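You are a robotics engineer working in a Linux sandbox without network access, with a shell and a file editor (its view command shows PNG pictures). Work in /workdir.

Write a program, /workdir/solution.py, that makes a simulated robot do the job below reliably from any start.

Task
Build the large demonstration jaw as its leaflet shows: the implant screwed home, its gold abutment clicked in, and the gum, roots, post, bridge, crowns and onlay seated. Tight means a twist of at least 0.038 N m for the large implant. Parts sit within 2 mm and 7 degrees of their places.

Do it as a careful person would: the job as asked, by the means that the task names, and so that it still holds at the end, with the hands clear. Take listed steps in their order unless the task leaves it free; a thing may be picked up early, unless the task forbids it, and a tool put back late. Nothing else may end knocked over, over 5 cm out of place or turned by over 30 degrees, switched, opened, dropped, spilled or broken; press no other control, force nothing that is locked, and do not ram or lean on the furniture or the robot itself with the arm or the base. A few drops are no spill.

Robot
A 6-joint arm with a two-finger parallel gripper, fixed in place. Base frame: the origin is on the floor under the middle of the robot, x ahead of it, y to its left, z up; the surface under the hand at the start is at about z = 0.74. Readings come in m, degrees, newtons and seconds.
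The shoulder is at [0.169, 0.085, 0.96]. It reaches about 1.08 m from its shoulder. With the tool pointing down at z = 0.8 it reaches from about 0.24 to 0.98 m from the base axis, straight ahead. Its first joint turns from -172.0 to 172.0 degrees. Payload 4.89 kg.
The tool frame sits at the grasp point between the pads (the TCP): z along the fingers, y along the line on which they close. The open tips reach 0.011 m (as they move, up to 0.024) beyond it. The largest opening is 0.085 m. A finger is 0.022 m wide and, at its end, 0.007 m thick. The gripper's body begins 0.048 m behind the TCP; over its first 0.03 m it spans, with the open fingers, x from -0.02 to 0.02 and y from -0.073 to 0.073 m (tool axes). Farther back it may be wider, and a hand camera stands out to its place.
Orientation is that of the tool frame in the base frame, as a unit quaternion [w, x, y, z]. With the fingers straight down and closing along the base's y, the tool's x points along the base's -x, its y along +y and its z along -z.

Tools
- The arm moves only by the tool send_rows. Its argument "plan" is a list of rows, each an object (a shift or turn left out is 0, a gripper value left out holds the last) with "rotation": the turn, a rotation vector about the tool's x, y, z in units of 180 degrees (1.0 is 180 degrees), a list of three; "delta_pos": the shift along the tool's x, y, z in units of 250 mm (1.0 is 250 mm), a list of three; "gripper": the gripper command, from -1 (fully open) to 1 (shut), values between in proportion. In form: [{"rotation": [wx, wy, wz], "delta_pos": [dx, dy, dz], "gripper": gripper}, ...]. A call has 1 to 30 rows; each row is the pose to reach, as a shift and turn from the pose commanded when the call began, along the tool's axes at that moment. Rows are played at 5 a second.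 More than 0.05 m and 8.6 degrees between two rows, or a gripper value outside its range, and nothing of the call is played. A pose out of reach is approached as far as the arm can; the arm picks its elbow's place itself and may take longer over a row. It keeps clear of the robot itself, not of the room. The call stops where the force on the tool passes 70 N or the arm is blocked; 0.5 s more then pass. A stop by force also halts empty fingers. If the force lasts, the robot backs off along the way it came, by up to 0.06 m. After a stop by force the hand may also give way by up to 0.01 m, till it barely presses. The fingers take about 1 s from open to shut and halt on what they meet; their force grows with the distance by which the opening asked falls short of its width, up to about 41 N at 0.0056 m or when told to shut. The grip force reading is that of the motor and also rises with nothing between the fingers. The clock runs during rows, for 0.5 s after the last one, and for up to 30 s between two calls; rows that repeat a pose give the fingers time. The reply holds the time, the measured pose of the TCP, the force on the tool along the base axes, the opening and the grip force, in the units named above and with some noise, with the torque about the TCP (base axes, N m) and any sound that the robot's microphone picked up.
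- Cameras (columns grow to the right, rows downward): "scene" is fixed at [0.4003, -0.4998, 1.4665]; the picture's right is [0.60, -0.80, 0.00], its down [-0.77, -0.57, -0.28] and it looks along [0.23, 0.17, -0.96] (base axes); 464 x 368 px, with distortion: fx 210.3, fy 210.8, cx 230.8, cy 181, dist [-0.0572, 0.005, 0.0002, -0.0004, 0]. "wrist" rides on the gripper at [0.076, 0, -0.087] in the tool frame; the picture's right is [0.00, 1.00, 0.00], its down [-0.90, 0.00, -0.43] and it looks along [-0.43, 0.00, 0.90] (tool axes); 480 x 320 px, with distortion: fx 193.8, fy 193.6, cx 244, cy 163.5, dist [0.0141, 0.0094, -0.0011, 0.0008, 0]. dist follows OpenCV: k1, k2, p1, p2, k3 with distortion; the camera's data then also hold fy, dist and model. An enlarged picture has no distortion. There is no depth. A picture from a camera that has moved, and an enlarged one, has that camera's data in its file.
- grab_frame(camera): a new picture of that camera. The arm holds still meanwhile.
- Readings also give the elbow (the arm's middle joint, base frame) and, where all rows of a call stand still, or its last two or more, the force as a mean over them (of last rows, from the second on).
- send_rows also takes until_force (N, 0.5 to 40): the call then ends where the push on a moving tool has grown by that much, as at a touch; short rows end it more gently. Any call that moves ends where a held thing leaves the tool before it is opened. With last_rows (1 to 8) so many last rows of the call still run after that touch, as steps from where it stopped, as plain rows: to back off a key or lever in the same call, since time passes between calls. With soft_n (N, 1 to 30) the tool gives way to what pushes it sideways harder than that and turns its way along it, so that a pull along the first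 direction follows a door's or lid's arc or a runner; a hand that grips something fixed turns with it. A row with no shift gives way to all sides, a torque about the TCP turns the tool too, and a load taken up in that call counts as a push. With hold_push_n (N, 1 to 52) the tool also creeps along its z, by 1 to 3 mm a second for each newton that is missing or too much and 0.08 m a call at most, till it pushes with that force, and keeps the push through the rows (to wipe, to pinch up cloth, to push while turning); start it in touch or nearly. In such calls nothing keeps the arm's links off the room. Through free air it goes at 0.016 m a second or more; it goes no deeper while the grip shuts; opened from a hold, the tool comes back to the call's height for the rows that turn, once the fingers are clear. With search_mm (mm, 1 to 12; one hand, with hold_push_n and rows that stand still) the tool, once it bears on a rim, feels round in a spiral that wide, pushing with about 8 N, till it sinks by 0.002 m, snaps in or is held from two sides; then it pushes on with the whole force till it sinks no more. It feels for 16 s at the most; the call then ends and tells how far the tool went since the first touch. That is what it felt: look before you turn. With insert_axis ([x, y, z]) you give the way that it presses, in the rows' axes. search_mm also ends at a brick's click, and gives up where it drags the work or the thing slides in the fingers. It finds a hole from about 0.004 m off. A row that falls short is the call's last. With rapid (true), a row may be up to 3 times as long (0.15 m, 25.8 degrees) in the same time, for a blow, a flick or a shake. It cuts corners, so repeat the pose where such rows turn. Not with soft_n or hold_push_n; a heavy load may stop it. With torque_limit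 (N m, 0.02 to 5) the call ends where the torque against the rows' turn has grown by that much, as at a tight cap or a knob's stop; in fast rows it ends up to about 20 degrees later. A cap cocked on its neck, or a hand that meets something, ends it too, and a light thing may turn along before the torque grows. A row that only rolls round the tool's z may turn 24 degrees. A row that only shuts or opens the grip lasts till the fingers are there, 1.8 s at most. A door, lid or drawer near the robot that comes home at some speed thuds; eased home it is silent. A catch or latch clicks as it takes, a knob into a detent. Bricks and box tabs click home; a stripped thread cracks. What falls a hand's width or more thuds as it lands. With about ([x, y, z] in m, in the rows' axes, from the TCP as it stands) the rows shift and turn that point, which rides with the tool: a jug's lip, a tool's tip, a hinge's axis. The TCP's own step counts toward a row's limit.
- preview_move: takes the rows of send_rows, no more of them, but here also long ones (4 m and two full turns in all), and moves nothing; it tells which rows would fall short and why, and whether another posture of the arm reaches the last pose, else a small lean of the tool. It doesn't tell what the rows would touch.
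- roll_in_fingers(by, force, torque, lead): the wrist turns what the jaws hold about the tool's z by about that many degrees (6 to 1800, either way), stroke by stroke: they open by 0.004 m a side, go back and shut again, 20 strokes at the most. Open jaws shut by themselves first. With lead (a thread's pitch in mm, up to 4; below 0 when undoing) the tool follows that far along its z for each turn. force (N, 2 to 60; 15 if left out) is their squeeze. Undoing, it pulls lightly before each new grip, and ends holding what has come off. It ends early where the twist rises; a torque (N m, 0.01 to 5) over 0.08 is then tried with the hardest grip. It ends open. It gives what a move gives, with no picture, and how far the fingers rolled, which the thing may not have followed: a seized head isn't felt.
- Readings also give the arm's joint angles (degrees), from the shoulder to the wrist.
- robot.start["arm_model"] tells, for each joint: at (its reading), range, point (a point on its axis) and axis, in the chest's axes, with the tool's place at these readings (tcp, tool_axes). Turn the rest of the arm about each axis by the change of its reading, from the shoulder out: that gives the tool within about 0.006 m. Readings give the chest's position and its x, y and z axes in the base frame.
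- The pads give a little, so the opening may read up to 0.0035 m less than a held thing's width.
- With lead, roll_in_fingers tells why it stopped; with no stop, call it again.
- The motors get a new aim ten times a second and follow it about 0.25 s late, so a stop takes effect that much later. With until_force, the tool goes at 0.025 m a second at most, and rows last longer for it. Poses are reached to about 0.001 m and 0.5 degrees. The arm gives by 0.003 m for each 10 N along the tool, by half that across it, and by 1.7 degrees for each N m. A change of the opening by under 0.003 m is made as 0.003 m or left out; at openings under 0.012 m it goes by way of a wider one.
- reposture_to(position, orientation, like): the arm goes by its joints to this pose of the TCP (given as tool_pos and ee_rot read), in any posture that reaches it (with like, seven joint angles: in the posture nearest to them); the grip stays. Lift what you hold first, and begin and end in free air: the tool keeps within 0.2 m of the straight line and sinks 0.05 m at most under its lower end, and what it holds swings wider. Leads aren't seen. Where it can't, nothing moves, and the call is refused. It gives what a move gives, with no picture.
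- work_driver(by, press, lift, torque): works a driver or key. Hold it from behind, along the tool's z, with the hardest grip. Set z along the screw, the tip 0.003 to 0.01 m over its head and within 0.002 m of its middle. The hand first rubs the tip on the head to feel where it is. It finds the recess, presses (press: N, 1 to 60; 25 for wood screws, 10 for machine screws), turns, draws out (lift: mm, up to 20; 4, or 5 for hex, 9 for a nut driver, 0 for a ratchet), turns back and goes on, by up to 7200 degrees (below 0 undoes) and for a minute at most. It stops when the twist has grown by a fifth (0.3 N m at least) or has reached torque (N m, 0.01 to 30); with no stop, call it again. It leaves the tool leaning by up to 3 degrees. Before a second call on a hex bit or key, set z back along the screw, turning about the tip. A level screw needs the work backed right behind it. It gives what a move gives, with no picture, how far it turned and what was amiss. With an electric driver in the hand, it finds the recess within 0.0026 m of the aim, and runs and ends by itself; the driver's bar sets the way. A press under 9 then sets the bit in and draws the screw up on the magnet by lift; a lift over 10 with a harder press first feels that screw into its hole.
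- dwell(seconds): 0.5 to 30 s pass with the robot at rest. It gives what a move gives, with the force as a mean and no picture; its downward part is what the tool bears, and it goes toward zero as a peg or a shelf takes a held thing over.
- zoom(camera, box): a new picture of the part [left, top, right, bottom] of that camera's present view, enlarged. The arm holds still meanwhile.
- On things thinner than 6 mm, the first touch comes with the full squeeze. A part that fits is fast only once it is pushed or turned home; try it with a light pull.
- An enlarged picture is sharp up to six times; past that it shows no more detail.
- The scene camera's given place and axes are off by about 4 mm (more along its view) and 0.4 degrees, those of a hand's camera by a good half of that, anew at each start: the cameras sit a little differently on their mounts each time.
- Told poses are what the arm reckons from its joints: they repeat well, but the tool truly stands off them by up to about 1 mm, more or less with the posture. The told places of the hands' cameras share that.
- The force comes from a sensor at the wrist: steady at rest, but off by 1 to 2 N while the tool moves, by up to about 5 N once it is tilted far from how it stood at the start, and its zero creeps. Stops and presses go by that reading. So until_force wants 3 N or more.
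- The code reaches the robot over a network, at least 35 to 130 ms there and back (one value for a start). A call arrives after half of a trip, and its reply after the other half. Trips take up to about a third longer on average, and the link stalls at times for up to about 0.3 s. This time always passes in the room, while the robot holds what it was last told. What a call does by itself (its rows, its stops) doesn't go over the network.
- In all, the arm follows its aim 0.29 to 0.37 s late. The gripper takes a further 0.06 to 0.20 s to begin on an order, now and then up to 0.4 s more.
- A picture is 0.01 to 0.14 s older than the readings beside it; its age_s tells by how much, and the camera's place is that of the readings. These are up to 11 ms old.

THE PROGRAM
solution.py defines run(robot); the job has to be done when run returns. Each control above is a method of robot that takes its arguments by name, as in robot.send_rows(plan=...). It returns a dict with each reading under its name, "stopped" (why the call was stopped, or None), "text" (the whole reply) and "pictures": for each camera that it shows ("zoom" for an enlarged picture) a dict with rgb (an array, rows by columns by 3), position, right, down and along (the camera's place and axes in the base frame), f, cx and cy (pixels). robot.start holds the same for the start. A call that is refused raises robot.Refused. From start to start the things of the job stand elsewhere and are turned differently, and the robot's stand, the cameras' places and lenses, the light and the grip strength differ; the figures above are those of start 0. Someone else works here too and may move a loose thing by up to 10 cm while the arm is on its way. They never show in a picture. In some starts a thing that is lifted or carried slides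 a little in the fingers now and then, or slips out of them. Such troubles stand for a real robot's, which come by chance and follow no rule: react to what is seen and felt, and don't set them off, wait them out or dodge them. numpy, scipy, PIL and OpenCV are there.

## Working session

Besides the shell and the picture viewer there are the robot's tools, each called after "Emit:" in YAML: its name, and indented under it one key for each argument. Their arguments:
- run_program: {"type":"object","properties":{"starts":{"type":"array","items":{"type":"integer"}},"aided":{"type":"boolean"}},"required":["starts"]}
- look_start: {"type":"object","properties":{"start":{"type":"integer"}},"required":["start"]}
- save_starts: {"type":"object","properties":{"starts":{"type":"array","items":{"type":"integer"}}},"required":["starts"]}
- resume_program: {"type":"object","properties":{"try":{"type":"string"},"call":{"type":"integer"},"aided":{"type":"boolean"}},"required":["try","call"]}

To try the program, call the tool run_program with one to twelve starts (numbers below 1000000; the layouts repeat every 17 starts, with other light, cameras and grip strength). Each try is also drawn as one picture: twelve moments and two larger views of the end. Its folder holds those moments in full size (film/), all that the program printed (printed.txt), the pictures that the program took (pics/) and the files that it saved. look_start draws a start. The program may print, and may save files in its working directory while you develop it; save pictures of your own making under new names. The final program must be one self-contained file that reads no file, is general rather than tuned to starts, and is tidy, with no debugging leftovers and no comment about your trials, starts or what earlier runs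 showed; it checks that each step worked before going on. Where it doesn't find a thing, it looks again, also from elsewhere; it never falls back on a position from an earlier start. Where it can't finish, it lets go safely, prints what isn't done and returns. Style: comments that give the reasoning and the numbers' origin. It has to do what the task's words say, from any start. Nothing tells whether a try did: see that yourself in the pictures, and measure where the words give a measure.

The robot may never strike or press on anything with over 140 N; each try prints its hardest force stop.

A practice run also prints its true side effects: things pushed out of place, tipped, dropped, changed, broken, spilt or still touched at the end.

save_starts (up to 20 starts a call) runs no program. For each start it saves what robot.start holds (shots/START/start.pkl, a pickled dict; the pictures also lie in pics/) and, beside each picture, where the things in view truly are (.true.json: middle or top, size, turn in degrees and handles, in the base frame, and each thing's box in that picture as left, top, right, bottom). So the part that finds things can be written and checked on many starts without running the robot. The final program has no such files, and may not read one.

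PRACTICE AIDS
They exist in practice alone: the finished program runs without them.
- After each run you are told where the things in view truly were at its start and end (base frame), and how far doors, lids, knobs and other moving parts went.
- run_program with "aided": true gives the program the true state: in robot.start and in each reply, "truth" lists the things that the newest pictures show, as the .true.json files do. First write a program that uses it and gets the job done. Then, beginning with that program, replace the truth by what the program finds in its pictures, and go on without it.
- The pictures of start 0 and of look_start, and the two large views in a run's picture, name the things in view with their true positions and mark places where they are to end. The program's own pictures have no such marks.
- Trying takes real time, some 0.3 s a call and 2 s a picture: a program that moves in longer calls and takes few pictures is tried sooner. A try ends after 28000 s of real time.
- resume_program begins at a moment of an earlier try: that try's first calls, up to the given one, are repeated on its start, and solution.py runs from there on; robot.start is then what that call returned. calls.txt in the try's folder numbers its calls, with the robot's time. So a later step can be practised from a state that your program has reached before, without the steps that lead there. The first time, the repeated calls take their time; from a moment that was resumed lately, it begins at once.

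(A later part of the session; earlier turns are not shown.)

Emit:
run_program:
  starts: [98,99,101,102,103,104,105,106,107,108]

```text
start 98: the program ran to its end; ended at 990 s after 531 calls; force stops 0; side effects: none; picture: runs/045_start98/film.png
truly, at the start (base frame, m): demonstration jaw block middle [0.536, -0.466, 0.769], turned -96.0 degrees; gum strip middle [0.653, -0.483, 0.745], turned -92.0 degrees; hollow canine root middle [0.358, -0.399, 0.763], turned 112.0 degrees; premolar root middle [0.357, -0.556, 0.769], turned -8.0 degrees; molar root middle [0.477, -0.281, 0.769], turned -169.0 degrees; drilled molar middle [0.653, -0.319, 0.769], turned 46.0 degrees; molar onlay middle [0.42, -0.639, 0.779], turned -90.0 degrees; large bridge middle [0.476, -0.221, 0.753], turned 11.0 degrees; large pointed crown middle [0.356, -0.644, 0.756], turned 103.0 degrees; large implant crown middle [0.714, -0.42, 0.753], turned 176.0 degrees; large implant middle [0.63, -0.262, 0.747], turned 22.0 degrees; implant abutment middle [0.42, -0.546, 0.779], turned -90.0 degrees
truly, at the end (base frame, m): demonstration jaw block middle [0.535, -0.465, 0.769], turned -95.0 degrees; gum strip middle [0.535, -0.465, 0.797], turned -95.0 degrees; hollow canine root middle [0.542, -0.396, 0.784], turned -96.0 degrees; molar onlay middle [0.529, -0.534, 0.823], turned -97.0 degrees; large bridge middle [0.534, -0.475, 0.82], turned -95.0 degrees; large pointed crown middle [0.542, -0.396, 0.822], turned -95.0 degrees; large implant crown middle [0.54, -0.419, 0.821], turned -95.0 degrees; root rack middle [0.42, -0.475, 0.758], turned -90.0 degrees; address label middle [0.622, -0.145, 0.815], turned -90.0 degrees; label feeder middle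 [0.656, -0.145, 0.777], turned -90.0 degrees; blue mailer right inner wall middle [0.48, -0.087, 0.741], turned to 0.0 degrees (shut 90.0, open 0.0); demonstration jaw leaflet middle [0.864, -0.378, 0.873], turned -85.0 degrees; blue mailer right wall top middle [0.48, -0.055, 0.741], turned to 0.0 degrees (shut 90.0, open 0.0); blue mailer right outer wall middle [0.48, -0.023, 0.741], turned to -0.0 degrees (shut 90.0, open 0.0); blue mailer right front ear middle [0.393, -0.016, 0.741], turned to -0.0 degrees (shut 90.0, open 0.0)
truly, parts that move: blue mailer right outer wall turns from 90 (shut) to 0 (open) degrees: -0 at the start, -0 to -0 on the way, -0 at the end; blue mailer right wall top turns from 90 (shut) to 0 (open) degrees: 0 at the start, 0 to 0 on the way, 0 at the end; blue mailer right front ear turns from 90 (shut) to 0 (open) degrees: -0 at the start, -0 to -0 on the way, -0 at the end; blue mailer right inner wall turns from 90 (shut) to 0 (open) degrees: 0 at the start, 0 to 0 on the way, 0 at the end; blue mailer right lid wing turns from 90 (shut) to 0 (open) degrees: 0 at the start, 0 to 0 on the way, 0 at the end; blue mailer right back ear turns from 90 (shut) to 0 (open) degrees: 0 at the start, 0 to 0 on the way, 0 at the end; blue mailer front wall turns from 90 (shut) to 0 (open) degrees: 0 at the start, 0 to 0 on the way, 0 at the end; blue mailer back wall turns from 90 (shut) to 0 (open) degrees: -0 at the start, -0 to -0 on the way, -0 at the end
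implant: the fingers did not close on the implant
The jaw is built.

start 99: the program ran to its end; ended at 1403 s after 752 calls; force stops 0; side effects: none; picture: runs/045_start99/film.png
truly, at the start (base frame, m): demonstration jaw block middle [0.559, -0.38, 0.769], turned -93.0 degrees; gum strip middle [0.651, -0.386, 0.745], turned -86.0 degrees; hollow canine root middle [0.713, -0.499, 0.763], turned 32.0 degrees; premolar root middle [0.421, -0.332, 0.769], turned -66.0 degrees; molar root middle [0.404, -0.564, 0.769], turned 38.0 degrees; drilled molar middle [0.409, -0.412, 0.769], turned 179.0 degrees; core post middle [0.47, -0.308, 0.776], turned -90.0 degrees; molar onlay middle [0.47, -0.589, 0.779], turned -90.0 degrees; large bridge middle [0.666, -0.219, 0.753], turned 166.0 degrees; large pointed crown middle [0.785, -0.423, 0.756], turned 21.0 degrees; large implant crown middle [0.648, -0.542, 0.753], turned -21.0 degrees; large implant middle [0.758, -0.291, 0.747], turned 89.0 degrees; implant abutment middle [0.47, -0.496, 0.779], turned -90.0 degrees; root rack middle [0.47, -0.425, 0.758], turned -90.0 degrees; address label middle [0.672, -0.095, 0.815], turned -90.0 degrees; blue mailer right inner wall middle [0.53, -0.037, 0.741], turned to 0.0 degrees (shut 90.0, open 0.0)
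truly, at the end (base frame, m): demonstration jaw block middle [0.559, -0.38, 0.769], turned -93.0 degrees; gum strip middle [0.559, -0.38, 0.797], turned -93.0 degrees; molar onlay middle [0.555, -0.448, 0.823], turned -94.0 degrees; large bridge middle [0.558, -0.39, 0.82], turned -92.0 degrees; large pointed crown middle [0.563, -0.309, 0.822], turned -93.0 degrees; large implant crown middle [0.562, -0.334, 0.821], turned -93.0 degrees; root rack middle [0.47, -0.425, 0.758], turned -90.0 degrees; address label middle [0.672, -0.095, 0.815], turned -90.0 degrees; label feeder middle [0.706, -0.095, 0.777], turned -90.0 degrees; blue mailer right inner wall middle [0.53, -0.037, 0.741], turned to 0.0 degrees (shut 90.0, open 0.0); blue mailer right wall top middle [0.53, -0.005, 0.741], turned to 0.0 degrees (shut 90.0, open 0.0); blue mailer right outer wall middle [0.53, 0.027, 0.741], turned to -0.0 degrees (shut 90.0, open 0.0); blue mailer right front ear middle [0.443, 0.034, 0.741], turned to -0.0 degrees (shut 90.0, open 0.0); demonstration jaw leaflet middle [0.921, -0.328, 0.873], turned -92.0 degrees
truly, parts that move: blue mailer right inner wall turns from 90 (shut) to 0 (open) degrees: 0 at the start, 0 to 0 on the way, 0 at the end; blue mailer right front ear turns from 90 (shut) to 0 (open) degrees: -0 at the start, -0 to -0 on the way, -0 at the end; blue mailer front wall turns from 90 (shut) to 0 (open) degrees: 0 at the start, 0 to 0 on the way, 0 at the end; blue mailer right outer wall turns from 90 (shut) to 0 (open) degrees: -0 at the start, -0 to -0 on the way, -0 at the end; blue mailer right wall top turns from 90 (shut) to 0 (open) degrees: 0 at the start, 0 to 0 on the way, 0 at the end; blue mailer right back ear turns from 90 (shut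) to 0 (open) degrees: 0 at the start, 0 to 0 on the way, 0 at the end; blue mailer back wall turns from 90 (shut) to 0 (open) degrees: -0 at the start, -0 to -0 on the way, -0 at the end; blue mailer right lid wing turns from 90 (shut) to 0 (open) degrees: 0 at the start, 0 to 0 on the way, 0 at the end
canine root: the arm was stopped on its way (stopped in row 11: the held thing left the tool; the commanded pose is now the measured one)
bridge: the arm was stopped on its way (stopped in row 2: the held thing left the tool; the commanded pose is now the measured one)
bridge: the fingers met something beside the bridge
pointed crown: it slipped out of the fingers
The jaw is built.

start 101: the program ran to its end; ended at 1325 s after 729 calls; force stops 0; side effects: none; picture: runs/045_start101/film.png
truly, at the start (base frame, m): demonstration jaw block middle [0.685, -0.475, 0.769], turned -90.0 degrees; gum strip middle [0.798, -0.466, 0.745], turned -82.0 degrees; hollow canine root middle [0.624, -0.616, 0.763], turned 124.0 degrees; premolar root middle [0.507, -0.654, 0.769], turned 55.0 degrees; molar root middle [0.678, -0.285, 0.769], turned 4.0 degrees; drilled molar middle [0.711, -0.635, 0.769], turned -120.0 degrees; core post middle [0.57, -0.358, 0.776], turned -90.0 degrees; molar onlay middle [0.57, -0.639, 0.779], turned -90.0 degrees; large bridge middle [0.761, -0.294, 0.753], turned 84.0 degrees; large pointed crown middle [0.779, -0.615, 0.756], turned 47.0 degrees; large implant crown middle [0.506, -0.603, 0.753], turned 68.0 degrees; large implant middle [0.617, -0.359, 0.747], turned 89.0 degrees; implant abutment middle [0.57, -0.546, 0.779], turned -90.0 degrees; address label middle [0.772, -0.145, 0.815], turned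 -90.0 degrees; root rack middle [0.57, -0.475, 0.758], turned -90.0 degrees; blue mailer right inner wall middle [0.63, -0.087, 0.741], turned to 0.0 degrees (shut 90.0, open 0.0)
truly, at the end (base frame, m): demonstration jaw block middle [0.685, -0.475, 0.769], turned -90.0 degrees; gum strip middle [0.685, -0.475, 0.797], turned -90.0 degrees; hollow canine root middle [0.685, -0.405, 0.784], turned -89.0 degrees; drilled molar middle [0.685, -0.544, 0.79], turned -91.0 degrees; molar onlay middle [0.685, -0.544, 0.823], turned -91.0 degrees; large bridge middle [0.685, -0.485, 0.82], turned -90.0 degrees; large pointed crown middle [0.685, -0.405, 0.822], turned -89.0 degrees; large implant crown middle [0.685, -0.429, 0.821], turned -91.0 degrees; large implant middle [0.685, -0.429, 0.786], turned 95.0 degrees; root rack middle [0.57, -0.475, 0.758], turned -90.0 degrees; label feeder middle [0.806, -0.145, 0.777], turned -90.0 degrees; blue mailer right inner wall middle [0.63, -0.087, 0.741], turned to 0.0 degrees (shut 90.0, open 0.0); demonstration jaw leaflet middle [1.017, -0.459, 0.873], turned -102.0 degrees; blue mailer right outer wall middle [0.63, -0.023, 0.741], turned to -0.0 degrees (shut 90.0, open 0.0)
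truly, parts that move: blue mailer right inner wall turns from 90 (shut) to 0 (open) degrees: 0 at the start, 0 to 0 on the way, 0 at the end; blue mailer right front ear turns from 90 (shut) to 0 (open) degrees: -0 at the start, -0 to -0 on the way, -0 at the end; blue mailer right outer wall turns from 90 (shut) to 0 (open) degrees: -0 at the start, -0 to -0 on the way, -0 at the end; blue mailer right wall top turns from 90 (shut) to 0 (open) degrees: 0 at the start, 0 to 0 on the way, 0 at the end; blue mailer right back ear turns from 90 (shut) to 0 (open) degrees: 0 at the start, 0 to 0 on the way, 0 at the end; blue mailer front wall turns from 90 (shut) to 0 (open) degrees: 0 at the start, 0 to 0 on the way, 0 at the end; blue mailer back wall turns from 90 (shut) to 0 (open) degrees: -0 at the start, -0 to -0 on the way, -0 at the end; blue mailer right lid wing turns from 90 (shut) to 0 (open) degrees: 0 at the start, 0 to 0 on the way, 0 at the end
implant: it slipped out of the fingers
pointed crown: the arm was stopped on its way (stopped in row 5: the held thing left the tool; the commanded pose is now the measured one)
pointed crown: the pointed crown is not where it was thought to be
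pointed crown: the pointed crown is not where it was thought to be
The jaw is built.

start 102: the program ran to its end; ended at 919 s after 507 calls; force stops 0; side effects: none; picture: runs/045_start102/film.png
truly, at the start (base frame, m): demonstration jaw block middle [0.522, -0.601, 0.769], turned -91.0 degrees; gum strip middle [0.614, -0.592, 0.745], turned -87.0 degrees; hollow canine root middle [0.581, -0.458, 0.763], turned -16.0 degrees; premolar root middle [0.69, -0.775, 0.769], turned 6.0 degrees; molar root middle [0.728, -0.554, 0.769], turned 118.0 degrees; drilled molar middle [0.506, -0.79, 0.769], turned -71.0 degrees; core post middle [0.421, -0.457, 0.776], turned -91.0 degrees; molar onlay middle [0.417, -0.739, 0.779], turned -91.0 degrees; large bridge middle [0.591, -0.385, 0.753], turned 136.0 degrees; large pointed crown middle [0.344, -0.424, 0.756], turned 177.0 degrees; large implant crown middle [0.561, -0.764, 0.753], turned 100.0 degrees; large implant middle [0.348, -0.487, 0.747], turned -14.0 degrees; implant abutment middle [0.418, -0.645, 0.779], turned -91.0 degrees; address label middle [0.622, -0.245, 0.815], turned -90.0 degrees; blue mailer right inner wall middle [0.48, -0.187, 0.741], turned to 0.0 degrees (shut 90.0, open 0.0); label feeder middle [0.656, -0.245, 0.777], turned -90.0 degrees
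truly, at the end (base frame, m): demonstration jaw block middle [0.521, -0.602, 0.769], turned -91.0 degrees; gum strip middle [0.521, -0.602, 0.797], turned -91.0 degrees; hollow canine root middle [0.523, -0.532, 0.784], turned 89.0 degrees; molar onlay middle [0.519, -0.67, 0.823], turned -92.0 degrees; large bridge middle [0.52, -0.612, 0.82], turned -91.0 degrees; large pointed crown middle [0.523, -0.531, 0.822], turned -91.0 degrees; large implant crown middle [0.522, -0.556, 0.821], turned -92.0 degrees; large implant middle [0.522, -0.556, 0.786], turned 94.0 degrees; root rack middle [0.419, -0.575, 0.758], turned -91.0 degrees; address label middle [0.622, -0.245, 0.815], turned -90.0 degrees; label feeder middle [0.656, -0.245, 0.777], turned -90.0 degrees; demonstration jaw leaflet middle [0.865, -0.522, 0.873], turned -89.0 degrees
truly, parts that move: blue mailer right inner wall turns from 90 (shut) to 0 (open) degrees: 0 at the start, 0 to 0 on the way, 0 at the end; blue mailer right front ear turns from 90 (shut) to 0 (open) degrees: -0 at the start, -0 to -0 on the way, -0 at the end; blue mailer right wall top turns from 90 (shut) to 0 (open) degrees: 0 at the start, 0 to 0 on the way, 0 at the end; blue mailer right outer wall turns from 90 (shut) to 0 (open) degrees: -0 at the start, -0 to -0 on the way, -0 at the end; blue mailer right back ear turns from 90 (shut) to 0 (open) degrees: 0 at the start, 0 to 0 on the way, 0 at the end; blue mailer right lid wing turns from 90 (shut) to 0 (open) degrees: 0 at the start, 0 to 0 on the way, 0 at the end
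The jaw is built.

start 103: the program ran to its end; ended at 890 s after 487 calls; force stops 0; side effects: none; picture: runs/045_start103/film.png
truly, at the start (base frame, m): demonstration jaw block middle [0.622, -0.376, 0.769], turned -86.0 degrees; gum strip middle [0.728, -0.429, 0.745], turned -91.0 degrees; hollow canine root middle [0.498, -0.189, 0.763], turned 23.0 degrees; premolar root middle [0.457, -0.476, 0.769], turned -151.0 degrees; molar root middle [0.46, -0.275, 0.769], turned 153.0 degrees; drilled molar middle [0.748, -0.19, 0.769], turned 82.0 degrees; core post middle [0.52, -0.308, 0.776], turned -90.0 degrees; molar onlay middle [0.519, -0.59, 0.779], turned -90.0 degrees; large bridge middle [0.578, -0.156, 0.753], turned -67.0 degrees; large pointed crown middle [0.457, -0.393, 0.756], turned -59.0 degrees; large implant crown middle [0.635, -0.59, 0.753], turned 47.0 degrees; large implant middle [0.76, -0.276, 0.747], turned 92.0 degrees; implant abutment middle [0.52, -0.496, 0.779], turned -90.0 degrees; address label middle [0.722, -0.095, 0.815], turned -90.0 degrees; label feeder middle [0.756, -0.095, 0.777], turned -90.0 degrees; blue mailer right inner wall middle [0.58, -0.037, 0.741], turned to 0.0 degrees (shut 90.0, open 0.0)
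truly, at the end (base frame, m): demonstration jaw block middle [0.622, -0.375, 0.769], turned -86.0 degrees; gum strip middle [0.622, -0.375, 0.797], turned -86.0 degrees; hollow canine root middle [0.616, -0.306, 0.784], turned 94.0 degrees; drilled molar middle [0.627, -0.444, 0.79], turned -86.0 degrees; molar onlay middle [0.627, -0.444, 0.823], turned -88.0 degrees; large bridge middle [0.623, -0.385, 0.82], turned -85.0 degrees; large pointed crown middle [0.616, -0.305, 0.822], turned -85.0 degrees; large implant crown middle [0.619, -0.329, 0.821], turned -86.0 degrees; large implant middle [0.618, -0.329, 0.786], turned 98.0 degrees; root rack middle [0.52, -0.425, 0.758], turned -90.0 degrees; address label middle [0.722, -0.095, 0.815], turned -90.0 degrees; label feeder middle [0.756, -0.095, 0.777], turned -90.0 degrees; blue mailer right inner wall middle [0.58, -0.037, 0.741], turned to 0.0 degrees (shut 90.0, open 0.0); blue mailer right wall top middle [0.58, -0.005, 0.741], turned to 0.0 degrees (shut 90.0, open 0.0); blue mailer right outer wall middle [0.58, 0.027, 0.741], turned to -0.0 degrees (shut 90.0, open 0.0); blue mailer right front ear middle [0.493, 0.034, 0.741], turned to -0.0 degrees (shut 90.0, open 0.0)
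truly, parts that move: blue mailer right inner wall turns from 90 (shut) to 0 (open) degrees: 0 at the start, 0 to 0 on the way, 0 at the end; blue mailer right front ear turns from 90 (shut) to 0 (open) degrees: -0 at the start, -0 to -0 on the way, -0 at the end; blue mailer front wall turns from 90 (shut) to 0 (open) degrees: 0 at the start, 0 to 0 on the way, 0 at the end; blue mailer right outer wall turns from 90 (shut) to 0 (open) degrees: -0 at the start, -0 to -0 on the way, -0 at the end; blue mailer right wall top turns from 90 (shut) to 0 (open) degrees: 0 at the start, 0 to 0 on the way, 0 at the end; blue mailer right back ear turns from 90 (shut) to 0 (open) degrees: 0 at the start, 0 to 0 on the way, 0 at the end; blue mailer right lid wing turns from 90 (shut) to 0 (open) degrees: 0 at the start, 0 to 0 on the way, 0 at the end; blue mailer lid turns from 90 (shut) to 0 (open) degrees: -0 at the start, -0 to -0 on the way, -0 at the end
The jaw is built.

start 104: the program ran to its end; ended at 1046 s after 589 calls; force stops 0; side effects: none; picture: runs/045_start104/film.png
truly, at the start (base frame, m): demonstration jaw block middle [0.33, 0.675, 0.769], turned -49.0 degrees; gum strip middle [0.401, 0.764, 0.745], turned -42.0 degrees; hollow canine root middle [0.217, 0.771, 0.763], turned -131.0 degrees; premolar root middle [0.554, 0.69, 0.769], turned 92.0 degrees; molar root middle [0.254, 0.902, 0.769], turned -119.0 degrees; drilled molar middle [0.331, 0.896, 0.769], turned -163.0 degrees; core post middle [0.161, 0.716, 0.776], turned -45.0 degrees; molar onlay middle [0.36, 0.516, 0.779], turned -45.0 degrees; large bridge middle [0.089, 0.857, 0.753], turned 115.0 degrees; large pointed crown middle [0.206, 0.585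, 0.756], turned -41.0 degrees; large implant crown middle [0.499, 0.781, 0.753], turned -17.0 degrees; large implant middle [0.438, 0.746, 0.753], turned 152.0 degrees; implant abutment middle [0.294, 0.583, 0.779], turned -45.0 degrees; root rack middle [0.244, 0.633, 0.758], turned -45.0 degrees; blue mailer right inner wall middle [0.012, 0.95, 0.741], turned to 0.0 degrees (shut 90.0, open 0.0)
truly, at the end (base frame, m): demonstration jaw block middle [0.33, 0.674, 0.769], turned -49.0 degrees; gum strip middle [0.33, 0.674, 0.797], turned -49.0 degrees; drilled molar middle [0.375, 0.623, 0.79], turned -49.0 degrees; molar onlay middle [0.375, 0.623, 0.823], turned -49.0 degrees; large bridge middle [0.336, 0.667, 0.82], turned -48.0 degrees; large pointed crown middle [0.284, 0.727, 0.822], turned -49.0 degrees; large implant crown middle [0.3, 0.709, 0.821], turned -51.0 degrees; large implant middle [0.3, 0.709, 0.786], turned 60.0 degrees; root rack middle [0.244, 0.633, 0.758], turned -45.0 degrees; address label middle [0.153, 1.009, 0.815], turned -45.0 degrees; demonstration jaw leaflet middle [0.494, 0.99, 0.873], turned -47.0 degrees; label feeder middle [0.177, 1.033, 0.777], turned -45.0 degrees
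truly, parts that move: blue mailer right inner wall turns from 90 (shut) to 0 (open) degrees: 0 at the start, 0 to 0 on the way, 0 at the end; blue mailer right front ear turns from 90 (shut) to 0 (open) degrees: -0 at the start, -0 to -0 on the way, -0 at the end; blue mailer right wall top turns from 90 (shut) to 0 (open) degrees: 0 at the start, 0 to 0 on the way, 0 at the end
The jaw is built.

start 105: the program ran to its end; ended at 834 s after 460 calls; force stops 0; side effects: none; picture: runs/045_start105/film.png
truly, at the start (base frame, m): demonstration jaw block middle [0.494, -0.52, 0.769], turned -94.0 degrees; gum strip middle [0.585, -0.525, 0.745], turned -90.0 degrees; hollow canine root middle [0.303, -0.54, 0.763], turned 174.0 degrees; premolar root middle [0.468, -0.702, 0.769], turned 140.0 degrees; molar root middle [0.304, -0.491, 0.769], turned 176.0 degrees; drilled molar middle [0.48, -0.275, 0.769], turned 10.0 degrees; core post middle [0.379, -0.404, 0.776], turned -91.0 degrees; molar onlay middle [0.371, -0.685, 0.779], turned -91.0 degrees; large bridge middle [0.544, -0.341, 0.753], turned 175.0 degrees; large pointed crown middle [0.545, -0.697, 0.756], turned 67.0 degrees; large implant crown middle [0.651, -0.625, 0.753], turned 101.0 degrees; large implant middle [0.299, -0.675, 0.747], turned 67.0 degrees; address label middle [0.572, -0.195, 0.815], turned -90.0 degrees; label feeder middle [0.606, -0.195, 0.777], turned -90.0 degrees; blue mailer right back ear middle [0.517, -0.066, 0.741], turned to 0.0 degrees (shut 90.0, open 0.0); blue mailer right lid wing middle [0.606, -0.053, 0.741], turned to 0.0 degrees (shut 90.0, open 0.0)
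truly, at the end (base frame, m): demonstration jaw block middle [0.494, -0.52, 0.769], turned -94.0 degrees; gum strip middle [0.494, -0.52, 0.797], turned -94.0 degrees; hollow canine root middle [0.499, -0.45, 0.784], turned -94.0 degrees; molar onlay middle [0.49, -0.588, 0.823], turned -95.0 degrees; large bridge middle [0.494, -0.529, 0.82], turned -94.0 degrees; large pointed crown middle [0.499, -0.45, 0.822], turned -93.0 degrees; large implant crown middle [0.498, -0.474, 0.821], turned -94.0 degrees; root rack middle [0.376, -0.521, 0.758], turned -91.0 degrees; address label middle [0.572, -0.195, 0.815], turned -90.0 degrees; label feeder middle [0.606, -0.195, 0.777], turned -90.0 degrees; demonstration jaw leaflet middle [0.819, -0.468, 0.873], turned -92.0 degrees
truly, parts that move: blue mailer right back ear turns from 90 (shut) to 0 (open) degrees: 0 at the start, 0 to 0 on the way, 0 at the end; blue mailer right lid wing turns from 90 (shut) to 0 (open) degrees: 0 at the start, 0 to 0 on the way, 0 at the end; blue mailer right outer wall turns from 90 (shut) to 0 (open) degrees: -0 at the start, -0 to -0 on the way, -0 at the end; blue mailer right wall top turns from 90 (shut) to 0 (open) degrees: 0 at the start, 0 to 0 on the way, 0 at the end; blue mailer right front ear turns from 90 (shut) to 0 (open) degrees: -0 at the start, -0 to -0 on the way, -0 at the end; blue mailer right inner wall turns from 90 (shut) to 0 (open) degrees: 0 at the start, 0 to 0 on the way, 0 at the end
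The jaw is built.

start 106: the program crashed; ended at 1012 s after 541 calls; force stops 0; side effects: none; picture: runs/045_start106/film.png
truly, at the start (base frame, m): demonstration jaw block middle [0.597, -0.449, 0.769], turned -92.0 degrees; gum strip middle [0.685, -0.475, 0.745], turned -90.0 degrees; hollow canine root middle [0.416, -0.665, 0.763], turned 166.0 degrees; premolar root middle [0.516, -0.501, 0.769], turned -154.0 degrees; molar root middle [0.478, -0.249, 0.769], turned -123.0 degrees; drilled molar middle [0.705, -0.293, 0.769], turned 179.0 degrees; core post middle [0.47, -0.358, 0.776], turned -90.0 degrees; molar onlay middle [0.47, -0.639, 0.779], turned -90.0 degrees; large bridge middle [0.58, -0.273, 0.753], turned 177.0 degrees; large pointed crown middle [0.748, -0.498, 0.756], turned 60.0 degrees; large implant crown middle [0.403, -0.564, 0.753], turned -81.0 degrees; large implant middle [0.551, -0.201, 0.747], turned 115.0 degrees; implant abutment middle [0.47, -0.546, 0.779], turned -90.0 degrees; address label middle [0.672, -0.145, 0.815], turned -90.0 degrees; blue mailer right wall top middle [0.53, -0.055, 0.741], turned to 0.0 degrees (shut 90.0, open 0.0); blue mailer right inner wall middle [0.53, -0.087, 0.741], turned to 0.0 degrees (shut 90.0, open 0.0)
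truly, at the end (base frame, m): demonstration jaw block middle [0.594, -0.449, 0.769], turned -90.0 degrees; gum strip middle [0.594, -0.449, 0.797], turned -90.0 degrees; hollow canine root middle [0.594, -0.379, 0.784], turned -90.0 degrees; premolar root middle [0.594, -0.427, 0.79], turned -90.0 degrees; molar root middle [0.595, -0.484, 0.79], turned 91.0 degrees; drilled molar middle [0.594, -0.518, 0.79], turned -91.0 degrees; core post middle [0.595, -0.379, 0.807], turned -90.0 degrees; molar onlay middle [0.47, -0.639, 0.779], turned -90.0 degrees; large bridge middle [0.695, -0.411, 0.755], turned -47.0 degrees; large pointed crown middle [0.748, -0.498, 0.756], turned 60.0 degrees; large implant crown middle [0.403, -0.564, 0.753], turned -81.0 degrees; large implant middle [0.594, -0.403, 0.786], turned 92.0 degrees; implant abutment middle [0.594, -0.403, 0.81], turned -90.0 degrees; demonstration jaw leaflet middle [0.907, -0.421, 0.873], turned -95.0 degrees; root rack middle [0.47, -0.475, 0.758], turned -90.0 degrees; address label middle [0.672, -0.145, 0.815], turned -90.0 degrees
truly, parts that move: blue mailer right wall top turns from 90 (shut) to 0 (open) degrees: 0 at the start, 0 to 0 on the way, 0 at the end; blue mailer right inner wall turns from 90 (shut) to 0 (open) degrees: 0 at the start, 0 to 0 on the way, 0 at the end; blue mailer right front ear turns from 90 (shut) to 0 (open) degrees: -0 at the start, -0 to -0 on the way, -0 at the end; blue mailer right outer wall turns from 90 (shut) to 0 (open) degrees: -0 at the start, -0 to -0 on the way, -0 at the end; blue mailer right back ear turns from 90 (shut) to 0 (open) degrees: 0 at the start, 0 to 0 on the way, 0 at the end; blue mailer right lid wing turns from 90 (shut) to 0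 (open) degrees: 0 at the start, 0 to 0 on the way, 0 at the end; blue mailer front wall turns from 90 (shut) to 0 (open) degrees: 0 at the start, 0 to 0 on the way, 0 at the end; blue mailer back wall turns from 90 (shut) to 0 (open) degrees: -0 at the start, -0 to -0 on the way, -0 at the end
bridge: the arm was stopped on its way (stopped in row 5: the held thing left the tool; the commanded pose is now the measured one)
bridge: the fingers did not close on the bridge
bridge: the fingers did not close on the bridge
bridge: the arm was stopped on its way (stopped in row 6: the held thing left the tool; the commanded pose is now the measured one)
Traceback (most recent call last):
  File "solution.py", line 1918, in run
    builder.build()
    ~~~~~~~~~~~~~^^
  File "solution.py", line 1658, in build
    self.install(part)
    ~~~~~~~~~~~~^^^^^^
  File "solution.py", line 1678, in install
    self.advance(part)
    ~~~~~~~~~~~~^^^^^^
  File "solution.py", line 1711, in advance
    wanted.lose()
    ~~~~~~~~~~~^^
  File "solution.py", line 840, in lose
    self.not_at = [(self.middle, score)] * self.guessed + self.not_at
                  ~~~~~~~~~~~~~~~~~~~~~~~^~~~~~~~~~~~~~
TypeError: can't multiply sequence by non-int of type 'numpy.bool'

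start 107: the program ran to its end; ended at 946 s after 531 calls; force stops 0; side effects: none; picture: runs/045_start107/film.png
truly, at the start (base frame, m): demonstration jaw block middle [0.588, -0.41, 0.769], turned -95.0 degrees; gum strip middle [0.685, -0.425, 0.745], turned -90.0 degrees; hollow canine root middle [0.514, -0.438, 0.763], turned -88.0 degrees; premolar root middle [0.406, -0.212, 0.769], turned 175.0 degrees; molar root middle [0.454, -0.157, 0.769], turned 90.0 degrees; drilled molar middle [0.734, -0.506, 0.769], turned 126.0 degrees; core post middle [0.47, -0.308, 0.776], turned -90.0 degrees; molar onlay middle [0.47, -0.589, 0.779], turned -90.0 degrees; large bridge middle [0.694, -0.227, 0.753], turned -140.0 degrees; large pointed crown middle [0.624, -0.62, 0.756], turned -160.0 degrees; large implant crown middle [0.41, -0.581, 0.753], turned 171.0 degrees; large implant middle [0.385, -0.302, 0.747], turned -179.0 degrees; blue mailer right inner wall middle [0.53, -0.037, 0.741], turned to 0.0 degrees (shut 90.0, open 0.0); blue mailer right wall top middle [0.53, -0.005, 0.741], turned to 0.0 degrees (shut 90.0, open 0.0); blue mailer right front ear middle [0.443, 0.034, 0.741], turned to -0.0 degrees (shut 90.0, open 0.0); blue mailer right outer wall middle [0.53, 0.027, 0.741], turned to -0.0 degrees (shut 90.0, open 0.0)
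truly, at the end (base frame, m): demonstration jaw block middle [0.597, -0.324, 0.769], turned -94.0 degrees; gum strip middle [0.597, -0.324, 0.797], turned -94.0 degrees; molar onlay middle [0.591, -0.392, 0.823], turned -96.0 degrees; large bridge middle [0.596, -0.333, 0.82], turned -94.0 degrees; large pointed crown middle [0.602, -0.253, 0.822], turned -94.0 degrees; large implant crown middle [0.6, -0.278, 0.821], turned -94.0 degrees; large implant middle [0.6, -0.278, 0.786], turned 90.0 degrees; address label middle [0.672, -0.095, 0.815], turned -90.0 degrees; label feeder middle [0.706, -0.095, 0.777], turned -90.0 degrees; root rack middle [0.47, -0.425, 0.758], turned -90.0 degrees; blue mailer right inner wall middle [0.53, -0.037, 0.741], turned to 0.0 degrees (shut 90.0, open 0.0); blue mailer right wall top middle [0.53, -0.005, 0.741], turned to 0.0 degrees (shut 90.0, open 0.0); blue mailer right outer wall middle [0.53, 0.027, 0.741], turned to -0.0 degrees (shut 90.0, open 0.0); blue mailer right back ear middle [0.617, 0.034, 0.741], turned to 0.0 degrees (shut 90.0, open 0.0); blue mailer right front ear middle [0.443, 0.034, 0.741], turned to -0.0 degrees (shut 90.0, open 0.0); blue mailer right lid wing middle [0.706, 0.047, 0.741], turned to 0.0 degrees (shut 90.0, open 0.0)
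truly, parts that move: blue mailer right inner wall turns from 90 (shut) to 0 (open) degrees: 0 at the start, 0 to 0 on the way, 0 at the end; blue mailer right wall top turns from 90 (shut) to 0 (open) degrees: 0 at the start, 0 to 0 on the way, 0 at the end; blue mailer right front ear turns from 90 (shut) to 0 (open) degrees: -0 at the start, -0 to -0 on the way, -0 at the end; blue mailer right outer wall turns from 90 (shut) to 0 (open) degrees: -0 at the start, -0 to -0 on the way, -0 at the end; blue mailer right back ear turns from 90 (shut) to 0 (open) degrees: 0 at the start, 0 to 0 on the way, 0 at the end; blue mailer right lid wing turns from 90 (shut) to 0 (open) degrees: 0 at the start, 0 to 0 on the way, 0 at the end; blue mailer front wall turns from 90 (shut) to 0 (open) degrees: 0 at the start, 0 to 0 on the way, 0 at the end; blue mailer left outer wall turns from 90 (shut) to 0 (open) degrees: -0 at the start, -0 to -0 on the way, -0 at the end
implant: the block has moved
The jaw is built.

start 108: the program ran to its end; ended at 941 s after 527 calls; force stops 0; side effects: none; picture: runs/045_start108/film.png
truly, at the start (base frame, m): demonstration jaw block middle [0.63, -0.479, 0.769], turned -96.0 degrees; gum strip middle [0.735, -0.475, 0.745], turned -90.0 degrees; hollow canine root middle [0.574, -0.296, 0.763], turned 84.0 degrees; premolar root middle [0.752, -0.586, 0.769], turned -3.0 degrees; molar root middle [0.74, -0.337, 0.769], turned 19.0 degrees; drilled molar middle [0.635, -0.232, 0.769], turned 155.0 degrees; core post middle [0.51, -0.35, 0.776], turned -90.0 degrees; molar onlay middle [0.512, -0.632, 0.779], turned -90.0 degrees; large bridge middle [0.499, -0.18, 0.753], turned -89.0 degrees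; large pointed crown middle [0.831, -0.502, 0.756], turned -120.0 degrees; large implant crown middle [0.796, -0.611, 0.753], turned 90.0 degrees; large implant middle [0.428, -0.339, 0.746], turned -148.0 degrees; implant abutment middle [0.511, -0.538, 0.779], turned -90.0 degrees; blue mailer right inner wall middle [0.58, -0.087, 0.741], turned to 0.0 degrees (shut 90.0, open 0.0); address label middle [0.722, -0.145, 0.815], turned -90.0 degrees; blue mailer right wall top middle [0.58, -0.055, 0.741], turned to 0.0 degrees (shut 90.0, open 0.0)
truly, at the end (base frame, m): demonstration jaw block middle [0.629, -0.479, 0.769], turned -96.0 degrees; gum strip middle [0.629, -0.479, 0.797], turned -96.0 degrees; hollow canine root middle [0.637, -0.409, 0.784], turned -96.0 degrees; drilled molar middle [0.621, -0.547, 0.79], turned -96.0 degrees; molar onlay middle [0.621, -0.547, 0.823], turned -98.0 degrees; large bridge middle [0.627, -0.488, 0.82], turned -96.0 degrees; large pointed crown middle [0.637, -0.409, 0.822], turned -96.0 degrees; large implant crown middle [0.635, -0.433, 0.821], turned -96.0 degrees; root rack middle [0.511, -0.467, 0.758], turned -89.0 degrees; address label middle [0.722, -0.145, 0.815], turned -90.0 degrees; label feeder middle [0.756, -0.145, 0.777], turned -90.0 degrees; blue mailer right inner wall middle [0.58, -0.087, 0.741], turned to 0.0 degrees (shut 90.0, open 0.0); demonstration jaw leaflet middle [0.975, -0.468, 0.873], turned -94.0 degrees; blue mailer right outer wall middle [0.58, -0.023, 0.741], turned to -0.0 degrees (shut 90.0, open 0.0); blue mailer right back ear middle [0.667, -0.016, 0.741], turned to 0.0 degrees (shut 90.0, open 0.0)
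truly, parts that move: blue mailer right inner wall turns from 90 (shut) to 0 (open) degrees: 0 at the start, 0 to 0 on the way, 0 at the end; blue mailer right wall top turns from 90 (shut) to 0 (open) degrees: 0 at the start, 0 to 0 on the way, 0 at the end; blue mailer right outer wall turns from 90 (shut) to 0 (open) degrees: -0 at the start, -0 to -0 on the way, -0 at the end; blue mailer right back ear turns from 90 (shut) to 0 (open) degrees: 0 at the start, 0 to 0 on the way, 0 at the end; blue mailer right front ear turns from 90 (shut) to 0 (open) degrees: -0 at the start, -0 to -0 on the way, -0 at the end
The jaw is built.
```

```bash
cd /workdir/dev; ls; grep -n "guessed" *.py | grep -v "^t_" | head -30; wc -l ../solution.py
```

```text
arm.py
ba.py
base.py
bench.py
block.pkl
build.sh
dbg.py
drop.py
e1.py
e2.py
e3.py
e4.py
ed.py
exp.py
fb.py
find.py
fit_block.py
fit_parts.py
geom.py
good_032.py.txt
good_038.py.txt
good_043.py.txt
head.py
job.py
lib.py
mont.py
off.py
ortho.py
parts.pkl
parts.py
plan.py
probe.py
rep.sh
see.py
shapes.py
shapes0.py
show.sh
t_77.py
t_grip.py
t_guess.py
t_guess2.py
t_id.py
t_inspect.py
t_noplan.py
t_plan.py
t_plot.py
t_rests.py
t_stats.py
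t_sweep.py
t_thr.py
t_thr2.py
table.py
vs.py
bench.py:232:        known = [(part, part.pose) for part in self.parts if part.pose is not None and not part.guessed]
bench.py:315:            part.pose, part.guessed = pose, True
bench.py:365:        part.pose, part.guessed = part.like(pose, part.pose), part.guessed and score < 0.58
job.py:95:        part.guessed, part.not_at, part.misses, part.bumps = False, [], 0, 0
lib.py:10:    for p in b.parts: p.guessed=True
parts.py:21:        self.pose, self.guessed, self.not_at, self.misses, self.bumps = None, False, [], 0, 0
parts.py:78:        self.not_at = [(self.middle, score)] * self.guessed + self.not_at
1926 ../solution.py
```

```bash
cd /workdir; ls runs/045_start106; cat runs/045_start106/printed.txt; cat runs/045_start106/calls.txt | wc -l; ls runs/045_start106/pics | wc -l
```

```text
calls.txt
film
film.png
pics
printed.txt
solution.py
bridge: the arm was stopped on its way (stopped in row 5: the held thing left the tool; the commanded pose is now the measured one)
bridge: the fingers did not close on the bridge
bridge: the fingers did not close on the bridge
bridge: the arm was stopped on its way (stopped in row 6: the held thing left the tool; the commanded pose is now the measured one)
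Traceback (most recent call last):
  File "solution.py", line 1918, in run
    builder.build()
    ~~~~~~~~~~~~~^^
  File "solution.py", line 1658, in build
    self.install(part)
    ~~~~~~~~~~~~^^^^^^
  File "solution.py", line 1678, in install
    self.advance(part)
    ~~~~~~~~~~~~^^^^^^
  File "solution.py", line 1711, in advance
    wanted.lose()
    ~~~~~~~~~~~^^
  File "solution.py", line 840, in lose
    self.not_at = [(self.middle, score)] * self.guessed + self.not_at
                  ~~~~~~~~~~~~~~~~~~~~~~~^~~~~~~~~~~~~~
TypeError: can't multiply sequence by non-int of type 'numpy.bool'
541
480
```

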